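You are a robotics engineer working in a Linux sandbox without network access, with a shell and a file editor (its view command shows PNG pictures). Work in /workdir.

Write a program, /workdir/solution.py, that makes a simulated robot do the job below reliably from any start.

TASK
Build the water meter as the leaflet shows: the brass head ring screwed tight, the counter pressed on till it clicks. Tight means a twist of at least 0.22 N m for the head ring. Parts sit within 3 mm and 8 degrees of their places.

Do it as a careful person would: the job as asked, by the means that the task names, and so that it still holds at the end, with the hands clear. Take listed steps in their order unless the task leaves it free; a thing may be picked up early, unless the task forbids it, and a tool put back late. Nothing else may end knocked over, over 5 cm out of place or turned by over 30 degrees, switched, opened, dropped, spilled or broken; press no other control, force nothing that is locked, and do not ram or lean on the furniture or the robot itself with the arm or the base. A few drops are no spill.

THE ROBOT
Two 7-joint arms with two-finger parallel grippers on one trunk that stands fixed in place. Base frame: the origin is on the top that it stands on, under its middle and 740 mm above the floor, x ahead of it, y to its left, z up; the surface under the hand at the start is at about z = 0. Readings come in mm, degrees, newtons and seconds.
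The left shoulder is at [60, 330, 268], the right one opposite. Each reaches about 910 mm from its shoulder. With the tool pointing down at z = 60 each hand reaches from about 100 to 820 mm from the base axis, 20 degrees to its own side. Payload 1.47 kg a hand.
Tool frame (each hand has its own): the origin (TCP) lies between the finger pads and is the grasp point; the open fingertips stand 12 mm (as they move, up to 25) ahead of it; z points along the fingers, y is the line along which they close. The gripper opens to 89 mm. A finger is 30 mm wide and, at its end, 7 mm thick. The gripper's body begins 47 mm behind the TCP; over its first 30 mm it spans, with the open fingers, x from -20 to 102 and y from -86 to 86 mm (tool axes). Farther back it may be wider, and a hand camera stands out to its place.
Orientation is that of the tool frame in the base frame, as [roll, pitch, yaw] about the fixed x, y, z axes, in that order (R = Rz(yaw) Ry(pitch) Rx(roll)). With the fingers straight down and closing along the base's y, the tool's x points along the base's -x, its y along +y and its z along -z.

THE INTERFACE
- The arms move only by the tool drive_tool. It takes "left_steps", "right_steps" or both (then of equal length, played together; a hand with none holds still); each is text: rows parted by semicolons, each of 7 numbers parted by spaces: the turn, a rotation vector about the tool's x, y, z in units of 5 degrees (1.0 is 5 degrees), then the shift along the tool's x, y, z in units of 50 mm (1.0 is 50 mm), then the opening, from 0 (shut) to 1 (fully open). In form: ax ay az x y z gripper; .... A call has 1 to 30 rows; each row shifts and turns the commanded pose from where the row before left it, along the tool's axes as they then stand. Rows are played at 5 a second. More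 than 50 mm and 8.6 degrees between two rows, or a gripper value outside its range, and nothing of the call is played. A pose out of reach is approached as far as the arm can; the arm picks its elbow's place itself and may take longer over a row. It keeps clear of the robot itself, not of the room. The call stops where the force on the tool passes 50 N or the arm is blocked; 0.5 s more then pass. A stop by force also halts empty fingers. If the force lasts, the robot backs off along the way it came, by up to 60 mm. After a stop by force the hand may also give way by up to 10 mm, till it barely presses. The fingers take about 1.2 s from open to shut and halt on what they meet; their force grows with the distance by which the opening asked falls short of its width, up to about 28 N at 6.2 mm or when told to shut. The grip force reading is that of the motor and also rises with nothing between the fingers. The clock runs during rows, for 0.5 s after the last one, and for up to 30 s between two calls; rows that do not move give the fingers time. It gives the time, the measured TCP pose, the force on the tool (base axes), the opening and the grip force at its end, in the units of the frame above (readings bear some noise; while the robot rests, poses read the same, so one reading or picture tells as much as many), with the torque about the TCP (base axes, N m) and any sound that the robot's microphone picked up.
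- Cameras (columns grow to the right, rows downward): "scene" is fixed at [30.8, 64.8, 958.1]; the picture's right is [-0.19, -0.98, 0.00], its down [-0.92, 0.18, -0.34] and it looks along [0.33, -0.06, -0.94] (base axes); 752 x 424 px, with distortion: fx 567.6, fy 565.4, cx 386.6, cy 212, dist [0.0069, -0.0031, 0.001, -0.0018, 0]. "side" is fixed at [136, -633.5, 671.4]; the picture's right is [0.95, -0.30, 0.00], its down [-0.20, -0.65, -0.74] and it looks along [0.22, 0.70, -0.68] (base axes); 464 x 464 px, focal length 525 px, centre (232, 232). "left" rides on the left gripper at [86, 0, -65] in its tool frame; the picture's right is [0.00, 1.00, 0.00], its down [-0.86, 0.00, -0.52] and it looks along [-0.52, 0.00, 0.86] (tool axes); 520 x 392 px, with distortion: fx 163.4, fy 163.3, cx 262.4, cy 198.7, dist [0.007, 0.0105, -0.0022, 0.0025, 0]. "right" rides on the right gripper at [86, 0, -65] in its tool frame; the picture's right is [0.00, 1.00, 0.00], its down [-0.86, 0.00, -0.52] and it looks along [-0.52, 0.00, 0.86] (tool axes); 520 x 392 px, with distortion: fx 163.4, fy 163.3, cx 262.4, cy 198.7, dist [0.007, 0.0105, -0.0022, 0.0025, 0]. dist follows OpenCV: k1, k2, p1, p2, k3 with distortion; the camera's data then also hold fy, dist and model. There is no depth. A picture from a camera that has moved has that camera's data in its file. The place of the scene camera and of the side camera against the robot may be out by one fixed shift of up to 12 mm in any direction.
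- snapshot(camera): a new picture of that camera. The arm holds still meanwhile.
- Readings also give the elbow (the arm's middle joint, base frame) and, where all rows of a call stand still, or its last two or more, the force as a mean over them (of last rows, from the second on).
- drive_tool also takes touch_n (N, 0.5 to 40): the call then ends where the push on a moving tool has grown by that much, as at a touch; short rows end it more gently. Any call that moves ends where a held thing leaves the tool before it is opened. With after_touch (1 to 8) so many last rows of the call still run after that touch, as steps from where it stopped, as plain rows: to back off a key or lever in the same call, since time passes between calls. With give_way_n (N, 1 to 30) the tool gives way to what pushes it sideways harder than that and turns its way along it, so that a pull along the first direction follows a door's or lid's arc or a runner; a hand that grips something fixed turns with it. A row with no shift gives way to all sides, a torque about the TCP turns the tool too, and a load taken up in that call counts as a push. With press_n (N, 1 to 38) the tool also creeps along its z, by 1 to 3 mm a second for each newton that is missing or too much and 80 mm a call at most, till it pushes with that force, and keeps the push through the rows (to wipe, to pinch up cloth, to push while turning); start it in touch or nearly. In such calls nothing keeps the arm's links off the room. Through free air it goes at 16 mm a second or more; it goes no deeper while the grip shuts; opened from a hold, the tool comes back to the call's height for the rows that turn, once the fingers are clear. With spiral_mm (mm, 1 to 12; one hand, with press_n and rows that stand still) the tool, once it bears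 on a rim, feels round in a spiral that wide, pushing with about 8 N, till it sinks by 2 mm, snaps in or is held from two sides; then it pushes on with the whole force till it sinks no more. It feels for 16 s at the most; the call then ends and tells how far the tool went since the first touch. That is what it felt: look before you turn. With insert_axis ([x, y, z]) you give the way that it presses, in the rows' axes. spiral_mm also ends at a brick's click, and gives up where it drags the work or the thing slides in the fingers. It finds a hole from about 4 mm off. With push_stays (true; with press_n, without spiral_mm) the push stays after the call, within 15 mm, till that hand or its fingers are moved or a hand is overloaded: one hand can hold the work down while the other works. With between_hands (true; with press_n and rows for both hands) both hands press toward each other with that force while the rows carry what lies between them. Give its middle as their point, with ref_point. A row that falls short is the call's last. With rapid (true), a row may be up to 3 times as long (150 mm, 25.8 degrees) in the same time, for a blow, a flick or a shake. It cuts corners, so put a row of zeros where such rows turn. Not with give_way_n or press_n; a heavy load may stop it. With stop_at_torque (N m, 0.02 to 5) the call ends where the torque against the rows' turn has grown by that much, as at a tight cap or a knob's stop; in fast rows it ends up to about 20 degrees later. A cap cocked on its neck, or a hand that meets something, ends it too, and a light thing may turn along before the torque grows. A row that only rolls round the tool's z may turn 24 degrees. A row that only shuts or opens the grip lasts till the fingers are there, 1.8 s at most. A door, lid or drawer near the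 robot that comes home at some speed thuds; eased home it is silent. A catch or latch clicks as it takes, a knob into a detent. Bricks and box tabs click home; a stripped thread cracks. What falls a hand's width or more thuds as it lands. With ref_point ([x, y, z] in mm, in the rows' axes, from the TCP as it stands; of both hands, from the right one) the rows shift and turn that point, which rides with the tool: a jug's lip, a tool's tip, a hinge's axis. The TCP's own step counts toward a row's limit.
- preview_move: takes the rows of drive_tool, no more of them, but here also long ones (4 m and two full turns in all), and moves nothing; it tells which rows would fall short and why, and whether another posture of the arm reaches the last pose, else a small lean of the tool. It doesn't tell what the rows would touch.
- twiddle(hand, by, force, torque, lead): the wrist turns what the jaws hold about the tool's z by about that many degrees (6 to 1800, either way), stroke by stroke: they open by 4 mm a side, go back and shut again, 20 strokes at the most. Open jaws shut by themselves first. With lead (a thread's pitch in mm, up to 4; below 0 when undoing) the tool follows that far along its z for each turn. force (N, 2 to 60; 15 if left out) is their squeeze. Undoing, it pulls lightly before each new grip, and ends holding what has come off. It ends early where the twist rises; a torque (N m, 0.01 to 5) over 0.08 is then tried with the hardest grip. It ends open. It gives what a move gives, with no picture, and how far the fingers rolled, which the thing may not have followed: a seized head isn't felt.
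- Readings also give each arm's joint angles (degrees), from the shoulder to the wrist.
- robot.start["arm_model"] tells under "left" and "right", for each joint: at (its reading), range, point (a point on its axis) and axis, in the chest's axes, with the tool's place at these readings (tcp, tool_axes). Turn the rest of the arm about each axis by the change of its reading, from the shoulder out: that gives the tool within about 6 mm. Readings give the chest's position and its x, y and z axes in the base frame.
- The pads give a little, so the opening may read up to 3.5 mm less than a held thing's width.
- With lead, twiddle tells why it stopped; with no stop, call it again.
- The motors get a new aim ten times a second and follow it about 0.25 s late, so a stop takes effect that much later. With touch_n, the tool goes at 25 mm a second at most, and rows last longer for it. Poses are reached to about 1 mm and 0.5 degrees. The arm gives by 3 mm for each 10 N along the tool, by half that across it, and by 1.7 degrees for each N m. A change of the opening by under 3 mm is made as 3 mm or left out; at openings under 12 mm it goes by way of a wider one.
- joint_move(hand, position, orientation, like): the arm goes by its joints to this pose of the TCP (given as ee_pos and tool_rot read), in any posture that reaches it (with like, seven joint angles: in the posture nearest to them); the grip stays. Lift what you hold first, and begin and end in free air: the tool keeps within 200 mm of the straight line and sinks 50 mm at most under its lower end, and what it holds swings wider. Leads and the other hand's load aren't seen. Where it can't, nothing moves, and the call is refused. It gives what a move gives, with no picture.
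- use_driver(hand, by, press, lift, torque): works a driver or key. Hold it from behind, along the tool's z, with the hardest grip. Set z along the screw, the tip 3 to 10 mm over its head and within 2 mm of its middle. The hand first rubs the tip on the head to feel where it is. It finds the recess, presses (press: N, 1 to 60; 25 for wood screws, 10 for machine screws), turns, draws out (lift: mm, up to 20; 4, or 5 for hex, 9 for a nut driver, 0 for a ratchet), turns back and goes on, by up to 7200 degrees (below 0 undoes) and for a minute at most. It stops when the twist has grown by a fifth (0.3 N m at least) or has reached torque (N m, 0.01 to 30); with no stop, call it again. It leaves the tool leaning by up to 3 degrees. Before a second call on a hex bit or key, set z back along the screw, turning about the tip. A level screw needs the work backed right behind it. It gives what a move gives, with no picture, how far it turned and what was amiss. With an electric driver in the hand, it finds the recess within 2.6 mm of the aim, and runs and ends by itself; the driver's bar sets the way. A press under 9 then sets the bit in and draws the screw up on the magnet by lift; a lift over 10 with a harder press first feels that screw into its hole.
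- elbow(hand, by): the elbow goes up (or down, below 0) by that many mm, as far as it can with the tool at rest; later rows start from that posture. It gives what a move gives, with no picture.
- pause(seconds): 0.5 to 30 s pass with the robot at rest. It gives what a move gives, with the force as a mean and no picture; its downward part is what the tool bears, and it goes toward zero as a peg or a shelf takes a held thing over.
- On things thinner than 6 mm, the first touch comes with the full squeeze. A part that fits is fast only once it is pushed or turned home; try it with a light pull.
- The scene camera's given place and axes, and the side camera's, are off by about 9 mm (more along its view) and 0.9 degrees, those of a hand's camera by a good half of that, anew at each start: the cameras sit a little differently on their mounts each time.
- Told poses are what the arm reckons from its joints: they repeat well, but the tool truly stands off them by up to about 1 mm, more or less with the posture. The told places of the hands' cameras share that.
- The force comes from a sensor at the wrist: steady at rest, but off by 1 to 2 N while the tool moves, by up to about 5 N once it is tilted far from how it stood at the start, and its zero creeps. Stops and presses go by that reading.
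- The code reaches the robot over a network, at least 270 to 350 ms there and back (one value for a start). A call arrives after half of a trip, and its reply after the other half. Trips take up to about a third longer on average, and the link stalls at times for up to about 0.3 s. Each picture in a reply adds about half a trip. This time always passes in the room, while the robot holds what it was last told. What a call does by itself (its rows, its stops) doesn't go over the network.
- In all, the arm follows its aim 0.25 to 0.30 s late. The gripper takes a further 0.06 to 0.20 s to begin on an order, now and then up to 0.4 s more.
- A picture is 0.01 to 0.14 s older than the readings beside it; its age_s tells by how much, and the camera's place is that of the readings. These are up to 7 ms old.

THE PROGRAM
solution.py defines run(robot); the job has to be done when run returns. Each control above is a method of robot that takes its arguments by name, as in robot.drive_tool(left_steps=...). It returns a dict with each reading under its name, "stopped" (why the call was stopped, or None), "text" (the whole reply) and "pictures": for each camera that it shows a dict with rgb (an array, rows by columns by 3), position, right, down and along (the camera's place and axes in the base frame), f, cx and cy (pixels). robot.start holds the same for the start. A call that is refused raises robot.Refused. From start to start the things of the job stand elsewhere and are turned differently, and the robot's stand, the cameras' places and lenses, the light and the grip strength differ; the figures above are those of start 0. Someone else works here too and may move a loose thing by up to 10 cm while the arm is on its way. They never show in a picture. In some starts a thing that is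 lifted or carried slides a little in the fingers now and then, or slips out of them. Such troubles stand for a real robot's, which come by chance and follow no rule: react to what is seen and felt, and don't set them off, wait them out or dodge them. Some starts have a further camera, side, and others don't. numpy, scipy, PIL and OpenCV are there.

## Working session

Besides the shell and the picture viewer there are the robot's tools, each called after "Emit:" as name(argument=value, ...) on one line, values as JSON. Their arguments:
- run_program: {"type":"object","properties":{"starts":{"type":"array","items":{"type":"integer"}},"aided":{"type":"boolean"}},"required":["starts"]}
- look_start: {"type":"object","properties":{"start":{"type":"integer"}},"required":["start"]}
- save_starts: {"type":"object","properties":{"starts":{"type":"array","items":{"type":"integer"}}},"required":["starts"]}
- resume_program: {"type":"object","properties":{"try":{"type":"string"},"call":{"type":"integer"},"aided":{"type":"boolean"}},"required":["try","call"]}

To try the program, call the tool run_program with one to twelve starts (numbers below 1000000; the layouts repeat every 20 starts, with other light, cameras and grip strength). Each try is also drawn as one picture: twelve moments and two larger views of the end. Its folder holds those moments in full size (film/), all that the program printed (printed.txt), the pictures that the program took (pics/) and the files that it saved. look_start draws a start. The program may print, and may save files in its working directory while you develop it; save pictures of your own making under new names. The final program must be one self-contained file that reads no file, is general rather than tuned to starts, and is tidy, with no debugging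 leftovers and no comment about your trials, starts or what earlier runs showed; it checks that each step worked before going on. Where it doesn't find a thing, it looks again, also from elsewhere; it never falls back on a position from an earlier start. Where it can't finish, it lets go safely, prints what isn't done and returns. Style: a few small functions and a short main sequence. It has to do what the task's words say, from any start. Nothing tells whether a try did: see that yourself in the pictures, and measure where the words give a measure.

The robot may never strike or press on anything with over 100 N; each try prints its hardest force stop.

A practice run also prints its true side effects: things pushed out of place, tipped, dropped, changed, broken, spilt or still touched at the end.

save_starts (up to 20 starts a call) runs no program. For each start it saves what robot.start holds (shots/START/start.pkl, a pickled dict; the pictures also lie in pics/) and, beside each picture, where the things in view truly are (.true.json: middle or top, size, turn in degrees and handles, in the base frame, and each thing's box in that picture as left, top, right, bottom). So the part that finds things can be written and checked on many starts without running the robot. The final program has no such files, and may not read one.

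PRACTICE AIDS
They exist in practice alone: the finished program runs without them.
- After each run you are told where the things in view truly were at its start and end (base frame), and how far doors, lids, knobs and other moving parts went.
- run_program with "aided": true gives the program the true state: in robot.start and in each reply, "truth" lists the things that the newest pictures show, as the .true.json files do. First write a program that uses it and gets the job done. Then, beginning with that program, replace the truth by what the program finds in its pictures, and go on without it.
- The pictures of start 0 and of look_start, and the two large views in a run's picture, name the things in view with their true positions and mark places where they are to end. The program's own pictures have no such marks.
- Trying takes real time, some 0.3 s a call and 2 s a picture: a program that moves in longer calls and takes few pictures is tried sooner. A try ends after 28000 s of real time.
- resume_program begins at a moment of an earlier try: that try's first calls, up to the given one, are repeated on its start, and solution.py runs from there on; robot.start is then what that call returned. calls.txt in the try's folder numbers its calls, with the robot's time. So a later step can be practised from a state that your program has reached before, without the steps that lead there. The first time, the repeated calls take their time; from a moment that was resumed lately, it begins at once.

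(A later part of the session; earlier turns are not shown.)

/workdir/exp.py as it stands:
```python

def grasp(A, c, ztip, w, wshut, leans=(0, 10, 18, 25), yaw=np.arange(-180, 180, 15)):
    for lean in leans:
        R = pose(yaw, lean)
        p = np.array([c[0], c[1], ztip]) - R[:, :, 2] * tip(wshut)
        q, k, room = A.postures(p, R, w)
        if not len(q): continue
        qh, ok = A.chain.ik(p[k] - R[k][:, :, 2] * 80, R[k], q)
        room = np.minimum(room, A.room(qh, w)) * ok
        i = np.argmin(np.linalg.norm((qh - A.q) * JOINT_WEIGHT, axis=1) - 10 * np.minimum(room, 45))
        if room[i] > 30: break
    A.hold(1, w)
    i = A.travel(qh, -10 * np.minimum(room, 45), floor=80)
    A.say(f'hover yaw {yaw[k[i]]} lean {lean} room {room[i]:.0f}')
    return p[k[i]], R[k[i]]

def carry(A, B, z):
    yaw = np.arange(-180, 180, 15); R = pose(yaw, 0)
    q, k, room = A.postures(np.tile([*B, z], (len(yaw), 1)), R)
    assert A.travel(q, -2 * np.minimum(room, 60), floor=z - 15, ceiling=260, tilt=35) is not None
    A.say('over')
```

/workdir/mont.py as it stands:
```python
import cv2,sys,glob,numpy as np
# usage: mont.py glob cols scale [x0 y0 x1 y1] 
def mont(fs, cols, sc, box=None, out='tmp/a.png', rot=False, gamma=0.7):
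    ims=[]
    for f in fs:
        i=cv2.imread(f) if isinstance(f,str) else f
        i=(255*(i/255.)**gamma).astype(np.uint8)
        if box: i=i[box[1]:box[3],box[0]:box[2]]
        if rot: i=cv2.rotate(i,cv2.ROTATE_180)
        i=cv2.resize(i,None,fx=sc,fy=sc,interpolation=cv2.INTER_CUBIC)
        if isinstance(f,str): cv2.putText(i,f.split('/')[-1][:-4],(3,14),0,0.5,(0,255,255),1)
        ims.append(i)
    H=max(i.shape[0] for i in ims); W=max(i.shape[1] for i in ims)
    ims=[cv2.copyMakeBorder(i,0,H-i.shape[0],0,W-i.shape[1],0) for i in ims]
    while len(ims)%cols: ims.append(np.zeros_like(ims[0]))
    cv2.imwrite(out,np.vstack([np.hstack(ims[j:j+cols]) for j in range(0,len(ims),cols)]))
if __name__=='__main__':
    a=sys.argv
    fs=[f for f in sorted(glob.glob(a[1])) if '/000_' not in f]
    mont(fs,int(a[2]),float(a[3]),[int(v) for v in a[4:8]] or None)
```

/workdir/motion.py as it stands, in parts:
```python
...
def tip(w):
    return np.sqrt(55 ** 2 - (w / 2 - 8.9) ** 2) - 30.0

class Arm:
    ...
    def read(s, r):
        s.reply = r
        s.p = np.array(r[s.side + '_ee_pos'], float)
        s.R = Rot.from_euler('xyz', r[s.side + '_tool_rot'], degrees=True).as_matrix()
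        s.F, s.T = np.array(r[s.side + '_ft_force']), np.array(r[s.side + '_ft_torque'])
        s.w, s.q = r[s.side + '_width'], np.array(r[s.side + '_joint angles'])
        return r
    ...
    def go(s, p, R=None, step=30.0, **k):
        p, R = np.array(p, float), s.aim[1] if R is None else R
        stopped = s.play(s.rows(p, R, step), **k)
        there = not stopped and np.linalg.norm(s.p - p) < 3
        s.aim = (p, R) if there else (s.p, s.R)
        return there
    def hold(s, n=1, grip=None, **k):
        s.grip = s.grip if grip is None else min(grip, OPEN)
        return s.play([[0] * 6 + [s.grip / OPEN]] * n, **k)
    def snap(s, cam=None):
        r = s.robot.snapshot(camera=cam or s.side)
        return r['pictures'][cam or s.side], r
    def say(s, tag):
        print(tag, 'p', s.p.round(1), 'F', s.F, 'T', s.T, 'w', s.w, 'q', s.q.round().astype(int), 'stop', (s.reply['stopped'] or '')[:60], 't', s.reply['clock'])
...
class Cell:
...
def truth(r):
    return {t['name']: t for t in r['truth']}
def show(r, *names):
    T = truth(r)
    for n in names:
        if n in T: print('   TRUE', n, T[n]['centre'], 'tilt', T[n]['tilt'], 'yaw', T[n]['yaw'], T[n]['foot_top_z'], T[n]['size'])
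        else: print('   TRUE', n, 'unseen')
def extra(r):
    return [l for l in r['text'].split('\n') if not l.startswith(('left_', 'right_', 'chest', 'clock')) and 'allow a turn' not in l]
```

Emit:
resume_program(try="runs/006_start11", call=87, aided=true)

```text
start 11: the program ran to its end; ended at 141 s after 13 calls; force stops 0; side effects: none; picture: runs/013_start11/film.png
truly, at the start (base frame, mm): water meter body middle [290.0, 9.0, 22.0], turned -165.0 degrees; strainer basket middle [250.0, 194.0, 22.0], turned 69.0 degrees; measuring chamber middle [345.0, 324.0, 26.0], turned -100.0 degrees; impeller middle [204.0, 234.0, 29.0], turned -10.0 degrees; chamber cover middle [329.0, 180.0, 18.0], turned -94.0 degrees; sealing ring middle [240.0, -321.0, 9.0], turned -76.0 degrees; head ring middle [385.0, -365.0, 22.0], turned 18.0 degrees; counter middle [363.0, -234.0, 17.0], turned -63.0 degrees; water meter leaflet middle [579.0, 24.0, 133.0], turned -90.0 degrees; meter insert tray middle [293.0, 238.0, 6.0], turned -94.0 degrees; meter head tray middle [302.0, -296.0, 6.0], turned -78.0 degrees
truly, at the end (base frame, mm): water meter body middle [290.0, 9.0, 22.0], turned -165.0 degrees; strainer basket middle [290.0, 9.0, 37.0], turned 69.0 degrees; measuring chamber middle [290.0, 9.0, 42.0], turned -100.0 degrees; chamber cover middle [289.0, 9.0, 70.0], turned -94.0 degrees; sealing ring middle [240.0, -321.0, 9.0], turned -76.0 degrees; head ring middle [385.0, -365.0, 22.0], turned 18.0 degrees; counter middle [363.0, -234.0, 17.0], turned -63.0 degrees; meter head tray middle [302.0, -296.0, 6.0], turned -78.0 degrees; meter insert tray middle [293.0, 238.0, 6.0], turned -94.0 degrees; water meter leaflet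 middle [579.0, 24.0, 133.0], turned -90.0 degrees
True
True
obs p [289.4 230.1 110.1] F [ 0.  -0.1 -0.3] T [0.02 0.   0.  ] w 34.1 q [ 110   15 -114  149 -138  -46 -127] stop  t 122.3
hover yaw 175 lean 0 room 31 p [ 239.6 -322.   109.6] F [ 0.2  0.1 -0.1] T [-0.01  0.04  0.01] w 54.9 q [  91  -53  -60  162  129  -63 -101] stop  t 131.8
[]
touch p [ 240.3 -321.    27.1] F [-0.2  0.1  0.4] T [0.   0.01 0.02] w 54.9 q [102 -40 -80 167 114 -44 -92] stop stopped in row 6 (right hand): the force on the tool changed t 135.8
at p [ 240.1 -320.9   28.4] F [ 0.  -0.1  0. ] T [0.01 0.01 0.02] w 54.9 q [102 -40 -79 167 115 -44 -92] stop  t 136.8
w p [ 240.1 -320.9   28.5] F [0.  0.  0.7] T [-0.01  0.02  0.  ] w 44.5 q [102 -40 -79 167 115 -44 -92] stop  t 138.5
0.8
   TRUE sealing ring [240.0, -321.0, 9.0] tilt 0 yaw -76.0 [5.0, 13.0] [47.0, 47.0, 8.0]
```

```bash
cd /workdir && ls runs/013_start11/pics runs/012_start11/pics runs/011_start11/pics| tail -40; tail -8 runs/013_start11/calls.txt | cut -c1-400;  tail -12 runs/011_start11/calls.txt | cut -c1-400; python -c "
from mont import *
import glob
f=[sorted(glob.glob(f'runs/{r}_start11/pics/*right.png'))[-1] for r in ('011','012','013')]
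mont(f,3,3,(170,130,360,300))"
```

```text
runs/011_start11/pics:
108_right.json
108_right.png
125_right.json
125_right.png

runs/012_start11/pics:
108_right.json
108_right.png
125_right.json
125_right.png
131_right.json
131_right.png
137_right.json
137_right.png

runs/013_start11/pics:
108_right.json
108_right.png
124_right.json
124_right.png
93 129.4 s joint_move
94 131.8 s joint_move
95 133.6 s drive_tool
96 135.8 s drive_tool
97 136.8 s drive_tool
98 138.5 s drive_tool
99 140.3 s drive_tool
100 140.7 s snapshot
91 123.9 s drive_tool
92 126.7 s joint_move
93 129.2 s joint_move
94 131.5 s joint_move
95 133.6 s drive_tool
96 134.9 s drive_tool
97 136.0 s drive_tool
98 137.4 s drive_tool
99 138.9 s drive_tool
100 140.3 s drive_tool
101 140.7 s snapshot
102 142.5 s drive_tool
```

View /workdir/tmp/a.png

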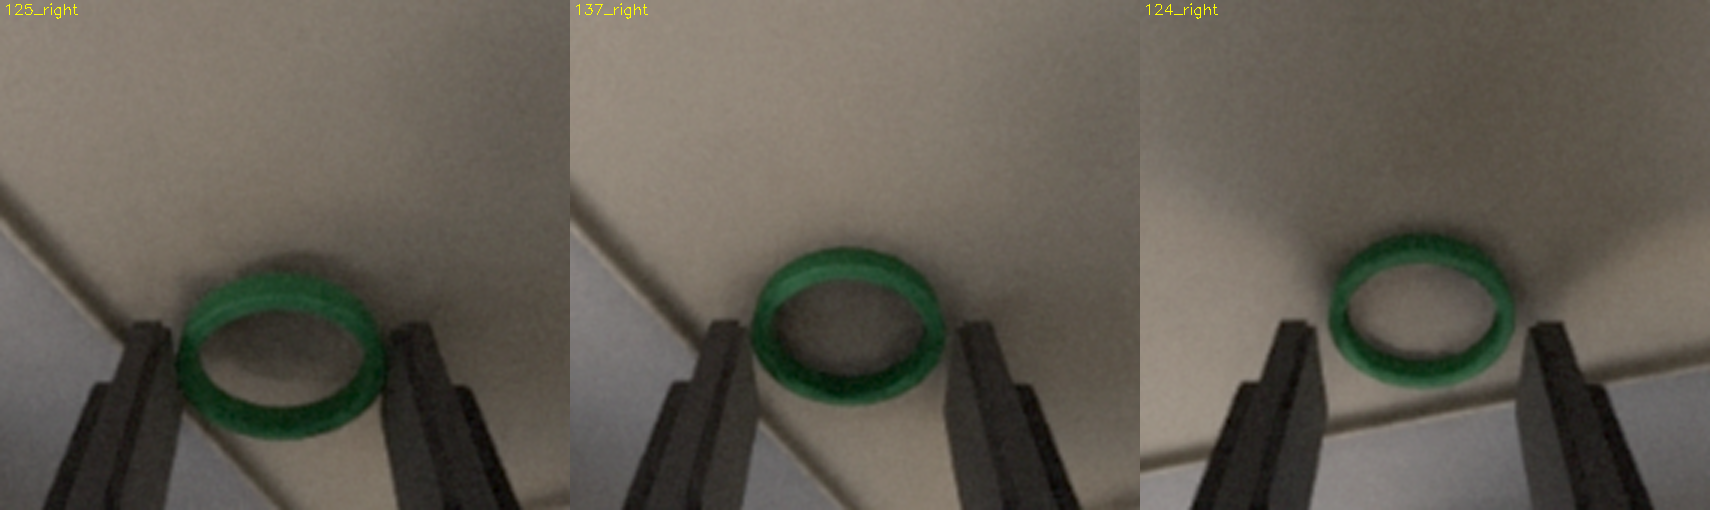

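```bash
cd /workdir && cat plan.py motion.py exp.py > solution.py && cat >> solution.py <<'EOF'

def run(robot):
    cell = Cell(robot); L, A = cell.arms
    n = 'sealing ring'; c = [240, -321]
    z = 28.5; c = A.p[:2].copy()
    for w in (44, 45.5, 43, 41):
        A.hold(1, 55)
        A.go([*c, z], step=5); A.hold(2, w); A.say(f'w{w}'); print(A.reply['right_gripper_force']); p, r = A.snap(); show(r, n)
        for dz in (5, 12, 25, 60):
            A.go([*c, z + dz], step=5); print(dz, A.w, A.reply['right_gripper_force'], extra(A.reply)); p, r = A.snap(); show(r, n)
        A.go([*c, z + 1], step=10)
EOF
ls runs/011_start11/film
```

```text
00_115s.png
01_115s.png
02_122s.png
03_122s.png
04_122s.png
05_129s.png
06_129s.png
07_136s.png
08_136s.png
09_136s.png
10_143s.png
11_143s.png
```

Emit:
resume_program(try="runs/013_start11", call=100, aided=true)

```text
start 11: the program ran to its end; ended at 207 s after 52 calls; force stops 0; side effects: wm seal is still touched; picture: runs/014_start11/film.png
truly, at the start (base frame, mm): water meter body middle [290.0, 9.0, 22.0], turned -165.0 degrees; strainer basket middle [250.0, 194.0, 22.0], turned 69.0 degrees; measuring chamber middle [345.0, 324.0, 26.0], turned -100.0 degrees; impeller middle [204.0, 234.0, 29.0], turned -10.0 degrees; chamber cover middle [329.0, 180.0, 18.0], turned -94.0 degrees; sealing ring middle [240.0, -321.0, 9.0], turned -76.0 degrees; head ring middle [385.0, -365.0, 22.0], turned 18.0 degrees; counter middle [363.0, -234.0, 17.0], turned -63.0 degrees; water meter leaflet middle [579.0, 24.0, 133.0], turned -90.0 degrees; meter insert tray middle [293.0, 238.0, 6.0], turned -94.0 degrees; meter head tray middle [302.0, -296.0, 6.0], turned -78.0 degrees
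truly, at the end (base frame, mm): water meter body middle [290.0, 9.0, 22.0], turned -165.0 degrees; strainer basket middle [290.0, 9.0, 37.0], turned 69.0 degrees; measuring chamber middle [290.0, 9.0, 42.0], turned -100.0 degrees; chamber cover middle [289.0, 9.0, 70.0], turned -94.0 degrees; sealing ring middle [240.0, -320.0, 9.0], turned -78.0 degrees; head ring middle [385.0, -365.0, 22.0], turned 18.0 degrees; counter middle [363.0, -234.0, 17.0], turned -63.0 degrees; meter head tray middle [302.0, -296.0, 6.0], turned -78.0 degrees; meter insert tray middle [293.0, 238.0, 6.0], turned -94.0 degrees; water meter leaflet middle [579.0, 24.0, 133.0], turned -90.0 degrees
g [240.0, -321.0, 9.0] tilt 0 yaw -76.0 [5.0, 13.0] [47.0, 47.0, 8.0]
12 43.9 0.1 []
   TRUE sealing ring [240.0, -321.0, 9.0] tilt 0 yaw -76.0 [5.0, 13.0] [47.0, 47.0, 8.0]
25 43.9 0.1 []
   TRUE sealing ring [240.0, -321.0, 9.0] tilt 0 yaw -76.0 [5.0, 13.0] [47.0, 47.0, 8.0]
60 43.9 0.0 []
   TRUE sealing ring [240.0, -321.0, 9.0] tilt 0 yaw -76.0 [5.0, 13.0] [47.0, 47.0, 8.0]
w45.5 p [ 240.1 -320.1   28.7] F [-3.  -0.1 15.2] T [0.08 0.03 0.01] w 41.6 q [102 -40 -79 167 115 -44 -92] stop  t 162.3
3.2
   TRUE sealing ring [240.0, -320.0, 9.0] tilt 0 yaw -76.0 [5.0, 13.0] [47.0, 47.0, 8.0]
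5 46.3 0.1 ['stopped in row 1 (right hand): the held thing left the tool; the commanded pose is now the measured one']
   TRUE sealing ring [240.0, -320.0, 9.0] tilt 0 yaw -76.0 [5.0, 13.0] [47.0, 47.0, 8.0]
12 46.3 0.0 []
   TRUE sealing ring [240.0, -319.0, 9.0] tilt 0 yaw -76.0 [5.0, 13.0] [47.0, 47.0, 8.0]
25 46.3 0.0 []
   TRUE sealing ring [240.0, -319.0, 9.0] tilt 0 yaw -76.0 [5.0, 13.0] [47.0, 47.0, 8.0]
60 46.3 0.0 []
   TRUE sealing ring [240.0, -319.0, 9.0] tilt 0 yaw -76.0 [5.0, 13.0] [47.0, 47.0, 8.0]
w43 p [ 240.4 -322.    28.6] F [-0.8  0.4  2.2] T [-0.03 -0.04 -0.01] w 42.9 q [101 -39 -79 166 116 -43 -94] stop stopped in row 2 (right hand): the held thing left the tool; t 179.3
0.5
   TRUE sealing ring [240.0, -322.0, 9.0] tilt 0 yaw -77.0 [5.0, 13.0] [47.0, 47.0, 8.0]
5 42.9 1.1 []
   TRUE sealing ring [240.0, -322.0, 10.0] tilt 0 yaw -77.0 [6.0, 14.0] [47.0, 47.0, 8.0]
12 42.4 0.1 []
   TRUE sealing ring [240.0, -322.0, 9.0] tilt 0 yaw -77.0 [5.0, 13.0] [47.0, 47.0, 8.0]
25 42.4 0.1 []
   TRUE sealing ring [240.0, -322.0, 9.0] tilt 0 yaw -77.0 [5.0, 13.0] [47.0, 47.0, 8.0]
60 42.4 0.1 []
   TRUE sealing ring [240.0, -322.0, 9.0] tilt 0 yaw -77.0 [5.0, 13.0] [47.0, 47.0, 8.0]
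w41 p [ 240.3 -320.5   28.8] F [-1.5  0.2  5.2] T [-0.02  0.    0.  ] w 40.3 q [101 -38 -79 166 116 -42 -94] stop stopped in row 2 (right hand): the held thing left the tool; t 196.4
0.0
   TRUE sealing ring [240.0, -320.0, 9.0] tilt 0 yaw -78.0 [5.0, 13.0] [47.0, 47.0, 8.0]
5 40.8 1.3 []
   TRUE sealing ring [240.0, -320.0, 9.0] tilt 0 yaw -78.0 [5.0, 13.0] [47.0, 47.0, 8.0]
12 40.0 0.3 []
   TRUE sealing ring [240.0, -320.0, 9.0] tilt 0 yaw -78.0 [5.0, 13.0] [47.0, 47.0, 8.0]
25 40.0 0.0 []
   TRUE sealing ring [240.0, -320.0, 9.0] tilt 0 yaw -78.0 [5.0, 13.0] [47.0, 47.0, 8.0]
60 40.0 0.0 []
   TRUE sealing ring [240.0, -320.0, 9.0] tilt 0 yaw -78.0 [5.0, 13.0] [47.0, 47.0, 8.0]
```

View /workdir/runs/011_start11/film.png

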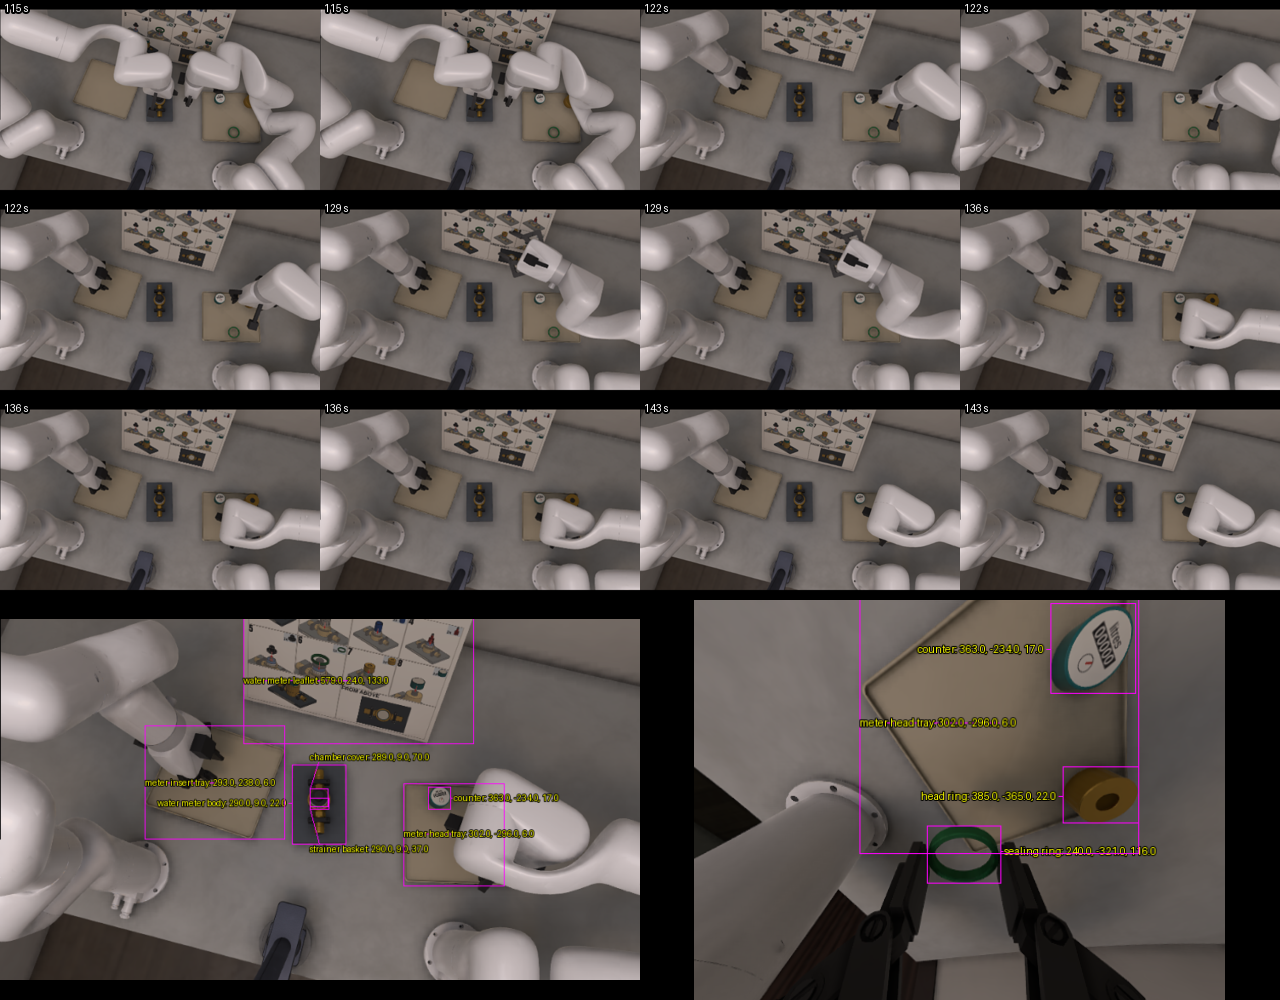

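```bash
cd /workdir && head -12 runs/014_start11/printed.txt; python -c "
from mont import *
import glob
f=sorted(glob.glob('runs/014_start11/pics/*right.png'));print(f)
mont([f[i] for i in (1,2,3,6,7,8,11,12,13,16,17,18)],3,3,(170,180,360,300))"
```

```text
w44 p [ 239.9 -321.2   29.1] F [-0.1  0.3  0.4] T [-0.01  0.01  0.02] w 44.5 q [102 -40 -79 167 115 -44 -92] stop  t 145.4
1.2
   TRUE sealing ring [240.0, -321.0, 9.0] tilt 0 yaw -76.0 [5.0, 13.0] [47.0, 47.0, 8.0]
5 44.5 0.9 []
   TRUE sealing ring [240.0, -321.0, 9.0] tilt 0 yaw -76.0 [5.0, 13.0] [47.0, 47.0, 8.0]
12 43.9 0.1 []
   TRUE sealing ring [240.0, -321.0, 9.0] tilt 0 yaw -76.0 [5.0, 13.0] [47.0, 47.0, 8.0]
25 43.9 0.1 []
   TRUE sealing ring [240.0, -321.0, 9.0] tilt 0 yaw -76.0 [5.0, 13.0] [47.0, 47.0, 8.0]
60 43.9 0.0 []
   TRUE sealing ring [240.0, -321.0, 9.0] tilt 0 yaw -76.0 [5.0, 13.0] [47.0, 47.0, 8.0]
w45.5 p [ 240.1 -320.1   28.7] F [-3.  -0.1 15.2] T [0.08 0.03 0.01] w 41.6 q [102 -40 -79 167 115 -44 -92] stop  t 162.3
['runs/014_start11/pics/125_right.png', 'runs/014_start11/pics/130_right.png', 'runs/014_start11/pics/132_right.png', 'runs/014_start11/pics/134_right.png', 'runs/014_start11/pics/136_right.png', 'runs/014_start11/pics/139_right.png', 'runs/014_start11/pics/145_right.png', 'runs/014_start11/pics/147_right.png', 'runs/014_start11/pics/149_right.png', 'runs/014_start11/pics/151_right.png', 'runs/014_start11/pics/153_right.png', 'runs/014_start11/pics/159_right.png', 'runs/014_start11/pics/162_right.png', 'runs/014_start11/pics/164_right.png', 'runs/014_start11/pics/166_right.png', 'runs/014_start11/pics/168_right.png', 'runs/014_start11/pics/174_right.png', 'runs/014_start11/pics/176_right.png', 'runs/014_start11/pics/178_right.png', 'runs/014_start11/pics/180_right.png', 'runs/014_start11/pics/183_right.png']
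```

View /workdir/tmp/a.png

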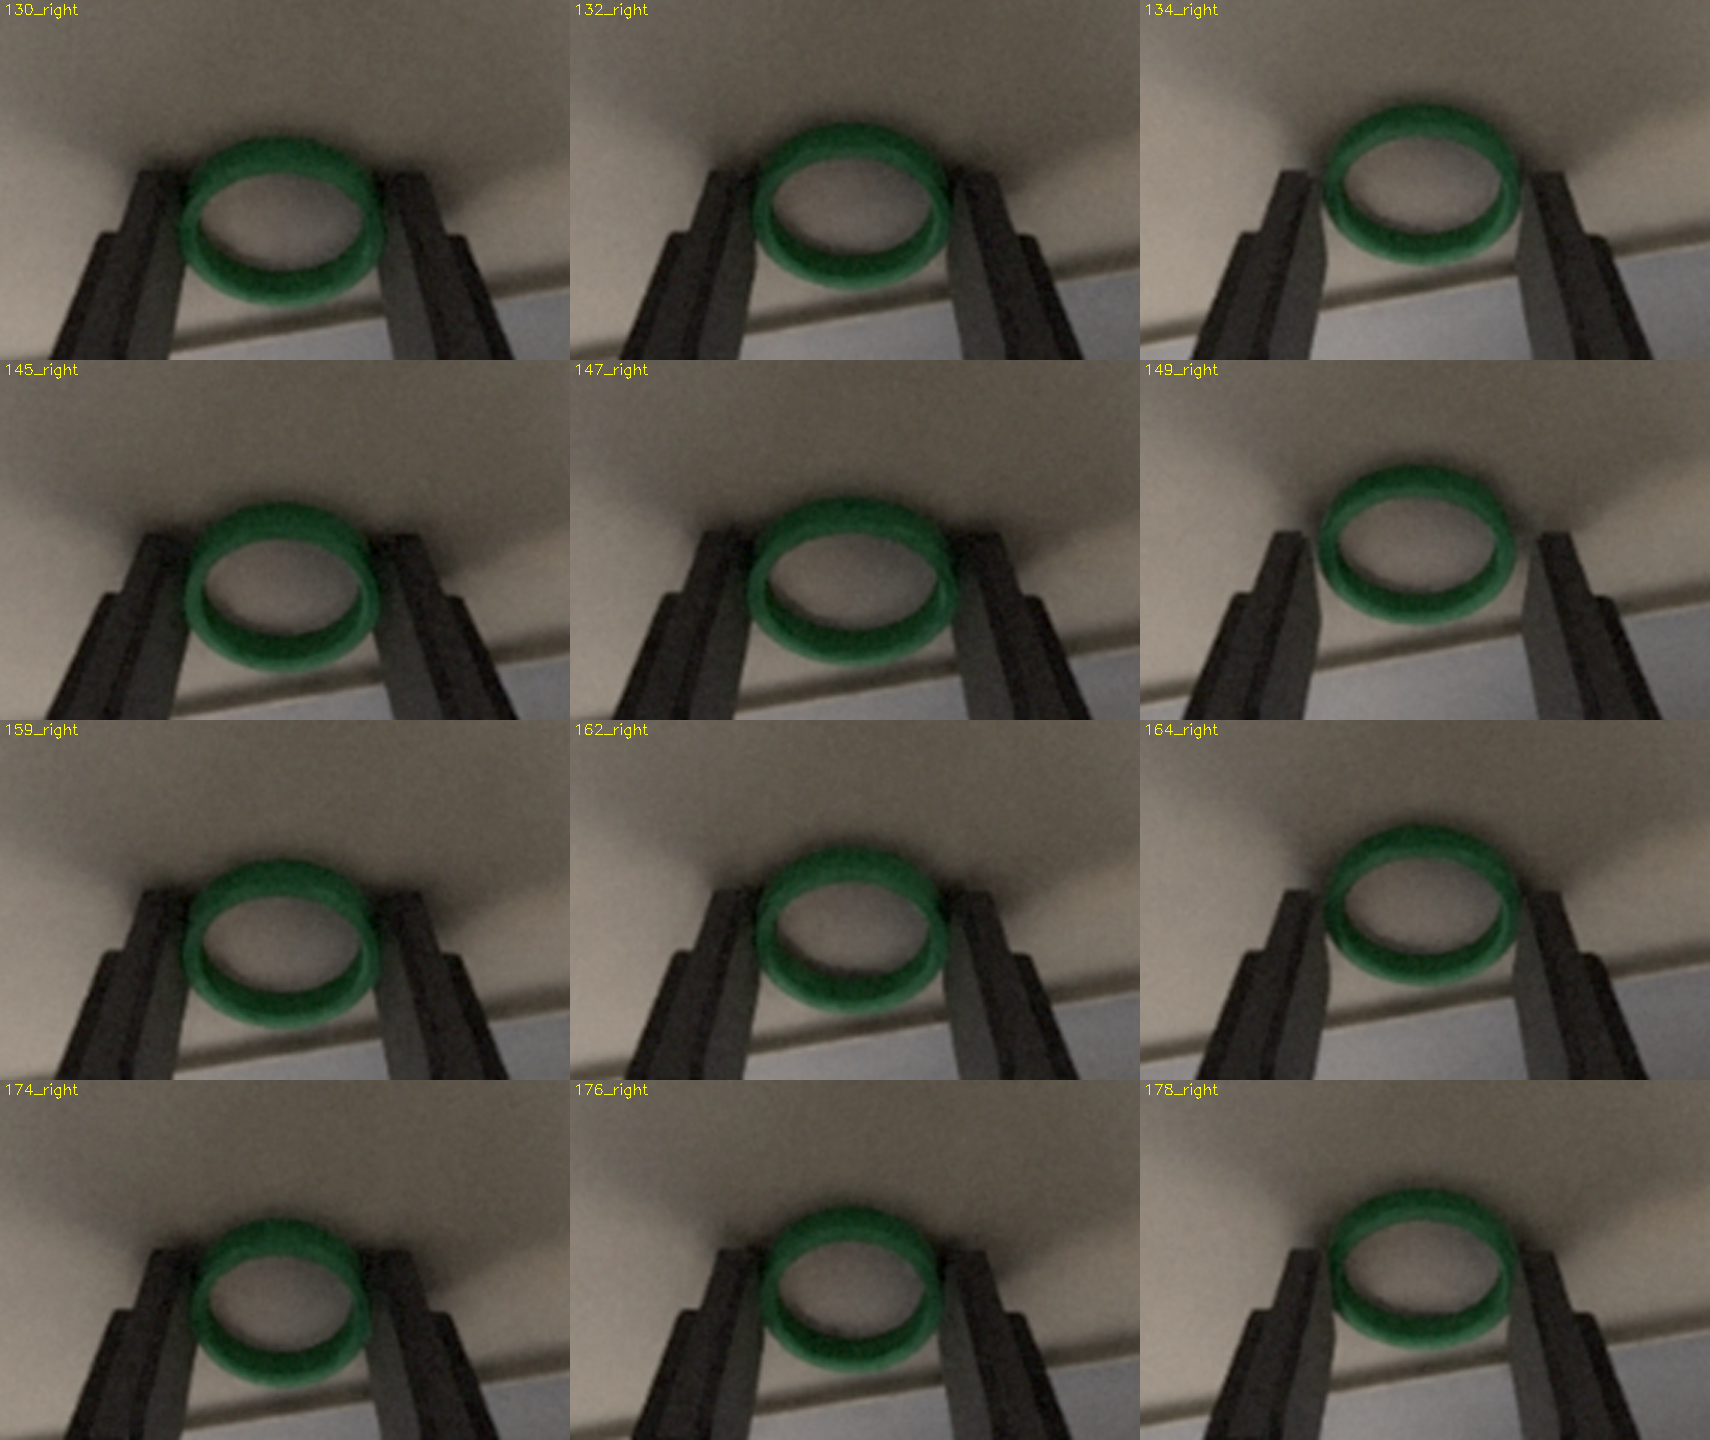

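```bash
cd /workdir && cat plan.py motion.py exp.py > solution.py && cat >> solution.py <<'EOF'

def run(robot):
    cell = Cell(robot); L, A = cell.arms
    n = 'sealing ring'; c = truth(robot.start)[n]['centre'][:2]
    p, R = grasp(A, c, 1.5, 55, 47)
    A.go(p + [0, 0, 6], R, step=15)
    A.go(p - [0, 0, 5], R, step=2, touch_n=2); A.say('touch')
    z0 = A.p[2] - tip(55)
    for dz in (2, 4):
      for w in (46.5, 46, 45, 44, 42, 38, 32):
        z = z0 + tip(w) + dz
        A.hold(1, 55)
        A.go([*c, z], step=5); A.hold(3, w); f = A.reply['right_gripper_force']; w1 = A.w; F = A.F
        A.go([*c, z + 15], step=3); e = extra(A.reply); p, r = A.snap(); t = truth(r)[n]
        print(dz, w, 'w', w1, 'f', f, F, '->', A.w, A.reply['right_gripper_force'], t['centre'], t['tilt'], t['size'], e)
        A.go([*c, z + 0.5], step=5) if t['centre'][2] > 8 else None
        A.hold(1, 55)
        c = t['centre'][:2]
EOF
```

```text
(no output)
```

Emit:
run_program(starts=[15], aided=true)

```text
start 15: the program crashed; ended at 2 s after 1 calls; force stops 0; side effects: none; picture: runs/015_start15/film.png
truly, at the start (base frame, mm): water meter body middle [342.0, -33.0, 22.0], turned -29.0 degrees; strainer basket middle [103.0, 179.0, 17.0], turned 121.0 degrees; measuring chamber middle [315.0, 324.0, 26.0], turned -21.0 degrees; impeller middle [282.0, 239.0, 29.0], turned 80.0 degrees; chamber cover middle [317.0, 131.0, 18.0], turned 51.0 degrees; sealing ring middle [144.0, -231.0, 4.0], turned 143.0 degrees; head ring middle [393.0, -229.0, 22.0], turned 79.0 degrees; counter middle [314.0, -230.0, 17.0], turned -70.0 degrees; meter insert tray middle [334.0, 235.0, 6.0], turned -85.0 degrees; water meter leaflet middle [580.0, -30.0,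 133.0], turned -92.0 degrees; meter head tray middle [320.0, -260.0, 6.0], turned -90.0 degrees
truly, at the end (base frame, mm): water meter body middle [342.0, -33.0, 22.0], turned -29.0 degrees; strainer basket middle [103.0, 179.0, 17.0], turned 121.0 degrees; measuring chamber middle [315.0, 324.0, 26.0], turned -21.0 degrees; impeller middle [282.0, 239.0, 29.0], turned 80.0 degrees; chamber cover middle [317.0, 131.0, 18.0], turned 51.0 degrees; sealing ring middle [144.0, -231.0, 4.0], turned 143.0 degrees; head ring middle [393.0, -229.0, 22.0], turned 79.0 degrees; counter middle [314.0, -230.0, 17.0], turned -70.0 degrees; meter insert tray middle [334.0, 235.0, 6.0], turned -85.0 degrees; water meter leaflet middle [580.0, -30.0, 133.0], turned -92.0 degrees; meter head tray middle [320.0, -260.0, 6.0], turned -90.0 degrees
Traceback (most recent call last):
  File "solution.py", line 237, in run
    p, R = grasp(A, c, 1.5, 55, 47)
           ~~~~~^^^^^^^^^^^^^^^^^^^
  File "solution.py", line 224, in grasp
    i = A.travel(qh, -10 * np.minimum(room, 45), floor=80)
  File "solution.py", line 175, in travel
    best = np.argsort(np.linalg.norm((goals - s.q) * JOINT_WEIGHT, axis=1) + price)[:150]
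                      ~~~~~~~~~~~~~~~~~~~~~~~~~~~~~~~~~~~~~~~~~~~~~~~~~~~~~^~~~~~~
ValueError: operands could not be broadcast together with shapes (35,) (0,)
```

```bash
cd /workdir && sed -i 's/p, R = grasp(A, c, 1.5, 55, 47)/p, R = grasp(A, c, 6.5, 55, 47)/; s/t\[.centre.\]\[2\] > 8/t["centre"][2] > 13/' solution.py
```

```text
(no output)
```

Emit:
run_program(starts=[2], aided=true)

```text
start 2: the program ran to its end; ended at 129 s after 92 calls; force stops 0; side effects: none; picture: runs/016_start2/film.png
truly, at the start (base frame, mm): water meter body middle [267.0, -64.0, 22.0], turned 94.0 degrees; strainer basket middle [271.0, 210.0, 22.0], turned 70.0 degrees; measuring chamber middle [317.0, 77.0, 26.0], turned -71.0 degrees; impeller middle [91.0, 98.0, 24.0], turned 140.0 degrees; chamber cover middle [409.0, 134.0, 18.0], turned -121.0 degrees; sealing ring middle [271.0, -258.0, 9.0], turned -96.0 degrees; head ring middle [382.0, -360.0, 22.0], turned -116.0 degrees; counter middle [343.0, -245.0, 17.0], turned -22.0 degrees; water meter leaflet middle [578.0, 21.0, 133.0], turned -85.0 degrees; meter insert tray middle [320.0, 170.0, 6.0], turned -90.0 degrees; meter head tray middle [313.0, -318.0, 6.0], turned -96.0 degrees
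truly, at the end (base frame, mm): water meter body middle [267.0, -64.0, 22.0], turned 94.0 degrees; strainer basket middle [271.0, 210.0, 22.0], turned 70.0 degrees; measuring chamber middle [317.0, 77.0, 26.0], turned -71.0 degrees; impeller middle [91.0, 98.0, 24.0], turned 140.0 degrees; chamber cover middle [409.0, 134.0, 18.0], turned -121.0 degrees; sealing ring middle [268.0, -246.0, 9.0], turned -94.0 degrees; head ring middle [381.0, -360.0, 22.0], turned -116.0 degrees; counter middle [343.0, -245.0, 17.0], turned -22.0 degrees; meter head tray middle [313.0, -318.0, 6.0], turned -96.0 degrees; water meter leaflet middle [578.0, 21.0, 133.0], turned -85.0 degrees; meter insert tray middle [320.0, 170.0, 6.0], turned -90.0 degrees
hover yaw -165 lean 0 room 31 p [ 270.8 -258.5  109.4] F [ 0.4 -0.1  0. ] T [0.01 0.06 0.  ] w 54.9 q [ 107  -36  -68  151  136  -53 -121] stop  t 7.3
touch p [ 271.1 -258.3   27.2] F [ 0.7 -0.3  0.5] T [ 0.02  0.05 -0.02] w 54.9 q [ 127  -28  -93  156  126  -36 -112] stop stopped in row 6 (right hand): the force on the tool changed t 11.2
2 46.5 w 46.8 f 0.1 [0.  0.3 0.1] -> 46.8 0.1 [271.0, -257.0, 9.0] 0 [47.0, 47.0, 8.0] []
2 46 w 46.5 f 0.6 [ 0.1 -0.4  0.4] -> 46.5 0.7 [271.0, -256.0, 24.0] 0 [47.0, 47.0, 8.0] []
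2 45 w 45.6 f 0.9 [ 0.2 -0.4  0.4] -> 45.1 0.0 [271.0, -255.0, 9.0] 0 [47.0, 47.0, 8.0] []
2 44 w 44.5 f 0.8 [ 0.2 -0.5  0.8] -> 44.0 0.1 [270.0, -254.0, 9.0] 0 [47.0, 47.0, 8.0] []
2 42 w 42.8 f 0.9 [ 0.3 -0.3  1.3] -> 42.0 0.0 [270.0, -253.0, 9.0] 0 [47.0, 47.0, 8.0] []
2 38 w 38.4 f 1.4 [ 0.6 -0.1  0.8] -> 38.1 0.1 [269.0, -253.0, 9.0] 0 [47.0, 47.0, 8.0] []
2 32 w 32.8 f 1.1 [-0.2 -0.1  0.9] -> 31.9 0.1 [269.0, -252.0, 9.0] 0 [47.0, 47.0, 8.0] []
4 46.5 w 47.3 f 0.0 [-0.2  0.2  0.3] -> 47.3 0.0 [269.0, -252.0, 9.0] 0 [47.0, 47.0, 8.0] []
4 46 w 46.5 f 0.8 [-0.2 -0.3  0.8] -> 46.5 0.6 [269.0, -251.0, 23.0] 0 [47.0, 47.0, 8.0] []
4 45 w 45.9 f 0.5 [-0.2  0.6  0.9] -> 45.1 0.0 [269.0, -250.0, 9.0] 0 [47.0, 47.0, 8.0] []
4 44 w 44.8 f 0.7 [ 0.1 -0.4  1.2] -> 44.5 0.0 [268.0, -250.0, 9.0] 0 [47.0, 47.0, 8.0] []
4 42 w 42.0 f 3.2 [-0.5 -0.1  0.4] -> 40.3 0.1 [268.0, -249.0, 9.0] 0 [47.0, 47.0, 8.0] []
4 38 w 39.2 f 0.8 [-0.1 -0.3  1. ] -> 38.4 0.0 [268.0, -249.0, 9.0] 0 [47.0, 47.0, 8.0] []
4 32 w 33.3 f 1.5 [-0.1  1.1  0.9] -> 32.8 1.6 [268.0, -249.0, 22.0] 0 [47.0, 47.0, 8.0] []
```

```bash
cd /workdir && cat plan.py motion.py exp.py > solution.py && cat >> solution.py <<'EOF'

def run(robot):
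    cell = Cell(robot); L, A = cell.arms
    n = 'sealing ring'; c = A.p[:2] + [0, 0]
    z0 = 27.2 - tip(55)
    c = np.array(truth(A.snap()[1])[n]['centre'][:2]) - [0, 1]
    for w, wait, step, up in ((44, 4, 1, 15), (44, 0, 25, 25), (45, 4, 3, 15), (45.5, 0, 3, 15), (45.5, 0, 3, 15), (46, 0, 3, 15), (46, 0, 3, 15), (46, 0, 25, 25), (46.3, 0, 3, 15), (40, 4, 3, 15), (30, 0, 3, 15), (25, 0, 3, 15), (0, 0, 3, 15)):
        z = z0 + tip(w) + 2
        A.hold(1, 55)
        A.go([*c, z], step=5); A.hold(1, w); log = [(A.w, A.reply['right_gripper_force'])]
        for i in range(wait):
            A.read(robot.pause(seconds=0.7)); log.append((A.w, A.reply['right_gripper_force'], A.F[2]))
        A.go([*c, z + up], step=step); e = extra(A.reply); p, r = A.snap(); t = truth(r)[n]
        print(w, wait, step, log, '->', A.w, A.reply['right_gripper_force'], t['centre'], t['tilt'], t['size'], e)
        A.go([*c, z + 0.5], step=5) if t['centre'][2] > 13 else None
        A.hold(1, 55)
        c = np.array(t['centre'][:2]) - [0, 1]
EOF
grep -n "" runs/016_start2/calls.txt | head -12
```

```text
1:1 1.9 s drive_tool
2:2 4.7 s joint_move
3:3 7.3 s joint_move
4:4 9.1 s drive_tool
5:5 11.2 s drive_tool
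6:6 12.2 s drive_tool
7:7 13.3 s drive_tool
8:8 14.9 s drive_tool
9:9 17.0 s drive_tool
10:10 17.2 s snapshot
11:11 18.6 s drive_tool
12:12 19.7 s drive_tool
```

Emit:
resume_program(try="runs/016_start2", call=92, aided=true)

```text
start 2: the program ran to its end; ended at 256 s after 96 calls; force stops 0; side effects: none; picture: runs/017_start2/film.png
truly, at the start (base frame, mm): water meter body middle [267.0, -64.0, 22.0], turned 94.0 degrees; strainer basket middle [271.0, 210.0, 22.0], turned 70.0 degrees; measuring chamber middle [317.0, 77.0, 26.0], turned -71.0 degrees; impeller middle [91.0, 98.0, 24.0], turned 140.0 degrees; chamber cover middle [409.0, 134.0, 18.0], turned -121.0 degrees; sealing ring middle [271.0, -258.0, 9.0], turned -96.0 degrees; head ring middle [382.0, -360.0, 22.0], turned -116.0 degrees; counter middle [343.0, -245.0, 17.0], turned -22.0 degrees; water meter leaflet middle [578.0, 21.0, 133.0], turned -85.0 degrees; meter insert tray middle [320.0, 170.0, 6.0], turned -90.0 degrees; meter head tray middle [313.0, -318.0, 6.0], turned -96.0 degrees
truly, at the end (base frame, mm): water meter body middle [267.0, -64.0, 22.0], turned 94.0 degrees; strainer basket middle [271.0, 210.0, 22.0], turned 70.0 degrees; measuring chamber middle [317.0, 77.0, 26.0], turned -71.0 degrees; impeller middle [91.0, 98.0, 24.0], turned 140.0 degrees; chamber cover middle [409.0, 134.0, 18.0], turned -121.0 degrees; sealing ring middle [267.0, -249.0, 9.0], turned -89.0 degrees; head ring middle [382.0, -360.0, 22.0], turned -116.0 degrees; counter middle [343.0, -245.0, 17.0], turned -22.0 degrees; meter head tray middle [313.0, -318.0, 6.0], turned -96.0 degrees; water meter leaflet middle [578.0, 21.0, 133.0], turned -85.0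 degrees; meter insert tray middle [320.0, 170.0, 6.0], turned -90.0 degrees
44 4 1 [(44.8, 2.2), (44.8, 2.5, np.float64(3.6)), (44.8, 1.9, np.float64(3.6)), (44.8, 1.8, np.float64(3.6)), (44.8, 1.6, np.float64(3.7))] -> 44.0 0.1 [268.0, -246.0, 9.0] 0 [47.0, 47.0, 8.0] []
44 0 25 [(44.5, 0.7)] -> 44.0 0.1 [268.0, -246.0, 9.0] 0 [47.0, 47.0, 8.0] []
45 4 3 [(45.1, 0.1), (45.6, 1.0, np.float64(-0.2)), (45.6, 0.5, np.float64(-0.3)), (45.6, 0.4, np.float64(-0.2)), (45.1, 0.9, np.float64(0.5))] -> 45.1 0.1 [268.0, -246.0, 9.0] 0 [47.0, 47.0, 8.0] []
45.5 0 3 [(45.6, 0.5)] -> 45.1 0.0 [268.0, -246.0, 9.0] 0 [47.0, 47.0, 8.0] []
45.5 0 3 [(45.6, 0.8)] -> 45.1 0.0 [268.0, -247.0, 9.0] 0 [47.0, 47.0, 8.0] []
46 0 3 [(46.5, 0.7)] -> 46.5 0.8 [268.0, -247.0, 23.0] 0 [47.0, 47.0, 8.0] []
46 0 3 [(46.5, 0.6)] -> 46.5 0.0 [268.0, -248.0, 24.0] 0 [47.0, 47.0, 8.0] []
46 0 25 [(46.5, 0.2)] -> 46.5 0.0 [268.0, -248.0, 9.0] 0 [47.0, 47.0, 8.0] []
46.3 0 3 [(46.5, 0.1)] -> 46.5 0.0 [268.0, -248.0, 9.0] 0 [47.0, 47.0, 8.0] []
40 4 3 [(38.9, 1.1), (38.4, 1.2, np.float64(-0.2)), (38.4, 0.5, np.float64(-0.2)), (38.9, 1.3, np.float64(-0.1)), (38.4, 1.1, np.float64(-0.3))] -> 41.2 0.0 [268.0, -249.0, 9.0] 0 [47.0, 47.0, 8.0] []
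30 0 3 [(30.8, 1.8)] -> 30.8 0.3 [267.0, -249.0, 21.0] 0 [47.0, 47.0, 8.0] []
25 0 3 [(26.0, 3.4)] -> 26.0 3.5 [267.0, -249.0, 23.0] 0 [47.0, 47.0, 8.0] []
0 0 3 [(21.6, 28.0)] -> 21.6 28.2 [267.0, -249.0, 23.0] 0 [47.0, 47.0, 8.0] []
```

```bash
cd /workdir && python -c "
from mont import *
import glob
f=sorted(glob.glob('runs/017_start2/pics/*right.png'));print(f)
mont([f[i] for i in (-8,-7,-4,-3,-2,-1)],3,3,(170,160,360,320))"
```

```text
['runs/017_start2/pics/115_right.png', 'runs/017_start2/pics/126_right.png', 'runs/017_start2/pics/132_right.png', 'runs/017_start2/pics/144_right.png', 'runs/017_start2/pics/151_right.png', 'runs/017_start2/pics/158_right.png', 'runs/017_start2/pics/164_right.png', 'runs/017_start2/pics/172_right.png', 'runs/017_start2/pics/180_right.png', 'runs/017_start2/pics/187_right.png', 'runs/017_start2/pics/198_right.png', 'runs/017_start2/pics/204_right.png', 'runs/017_start2/pics/212_right.png', 'runs/017_start2/pics/220_right.png']
```

View /workdir/tmp/a.png

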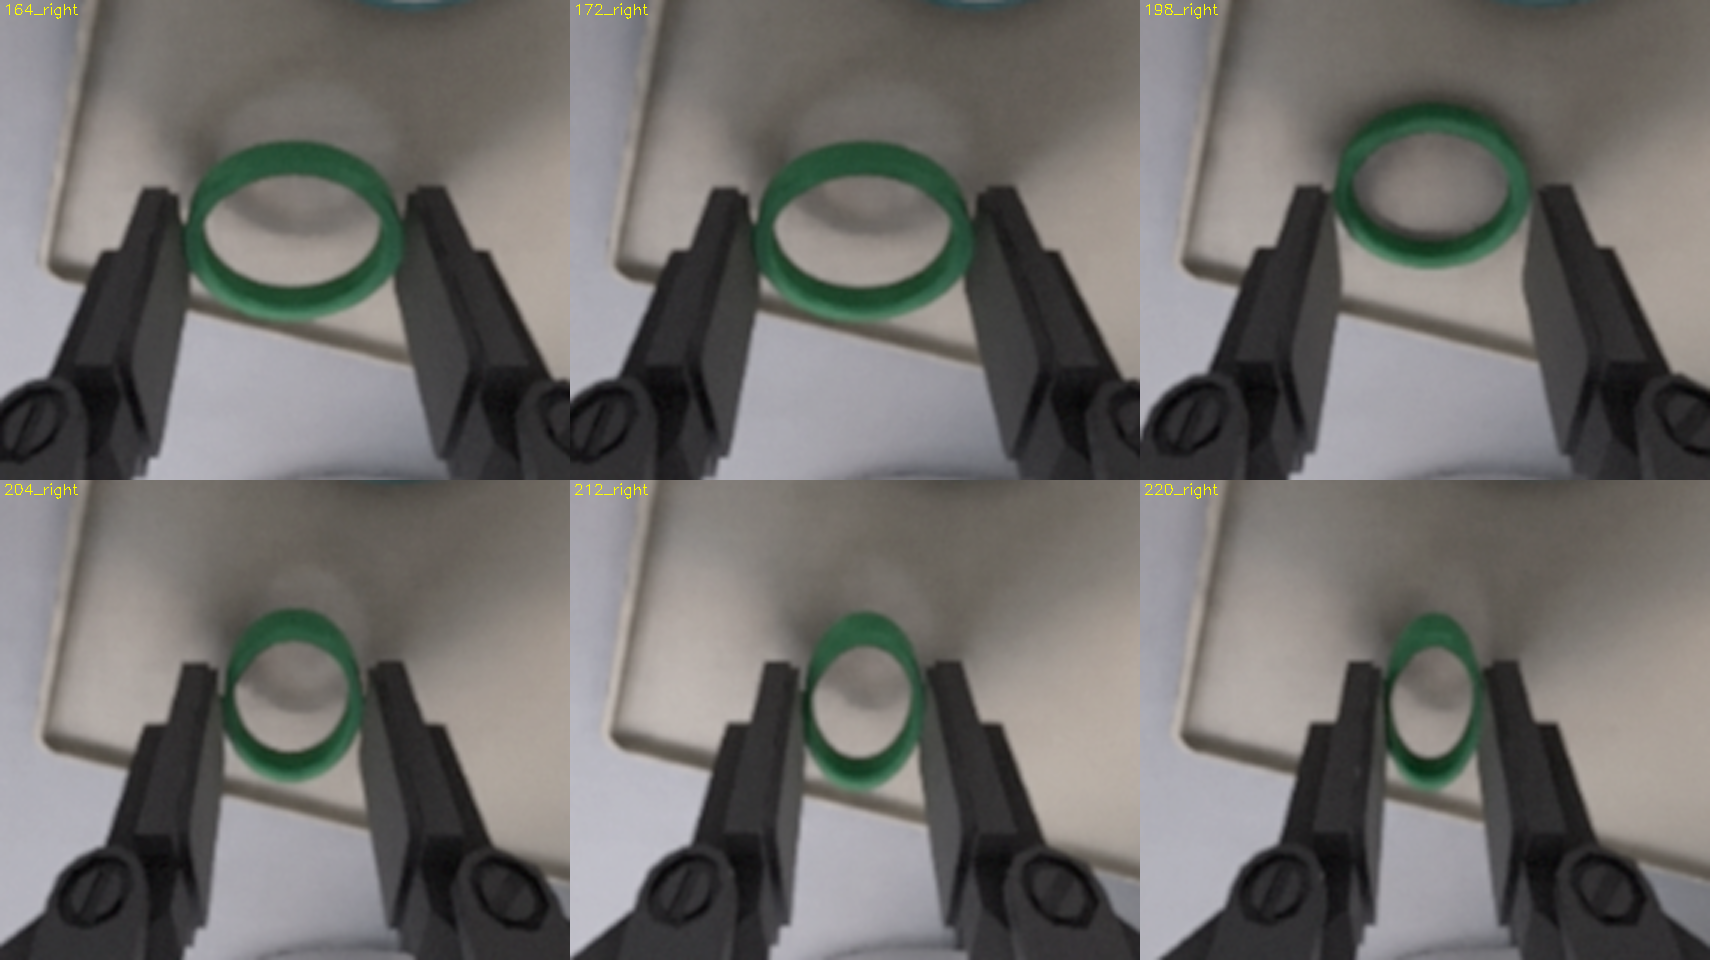

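```bash
cd /workdir && cat plan.py motion.py exp.py > solution.py && cat >> solution.py <<'EOF'

def run(robot):
    cell = Cell(robot); L, A = cell.arms
    B = np.array([290, 9.]); c = A.p[:2].copy(); n = 'sealing ring'
    for i in range(3):
        A.hold(1, 55)
        A.go([*c, 5 + 25 + 1], step=5); A.hold(2, 0); A.say('shut')
        A.go([*c, 60], step=10); A.say('up'); p, r = A.snap(); show(r, n)
        if A.w > 15: break
    A.go([c[0], c[1], 140]); carry(A, B, 140); p, r = A.snap(); show(r, n)
    A.go([*B, 87 + 25]); A.say('near'); p, r = A.snap(); show(r, n); L.snap()
    A.go([*B, 78 + 25], step=1, touch_n=1.5); A.say('touch'); p, r = A.snap(); show(r, n); L.snap()
    A.hold(1, 55); p, r = A.snap(); show(r, n); L.snap(); print(extra(A.reply))
    A.hold(5, 55); p, r = A.snap(); show(r, n); L.snap()
EOF
```

```text
(no output)
```

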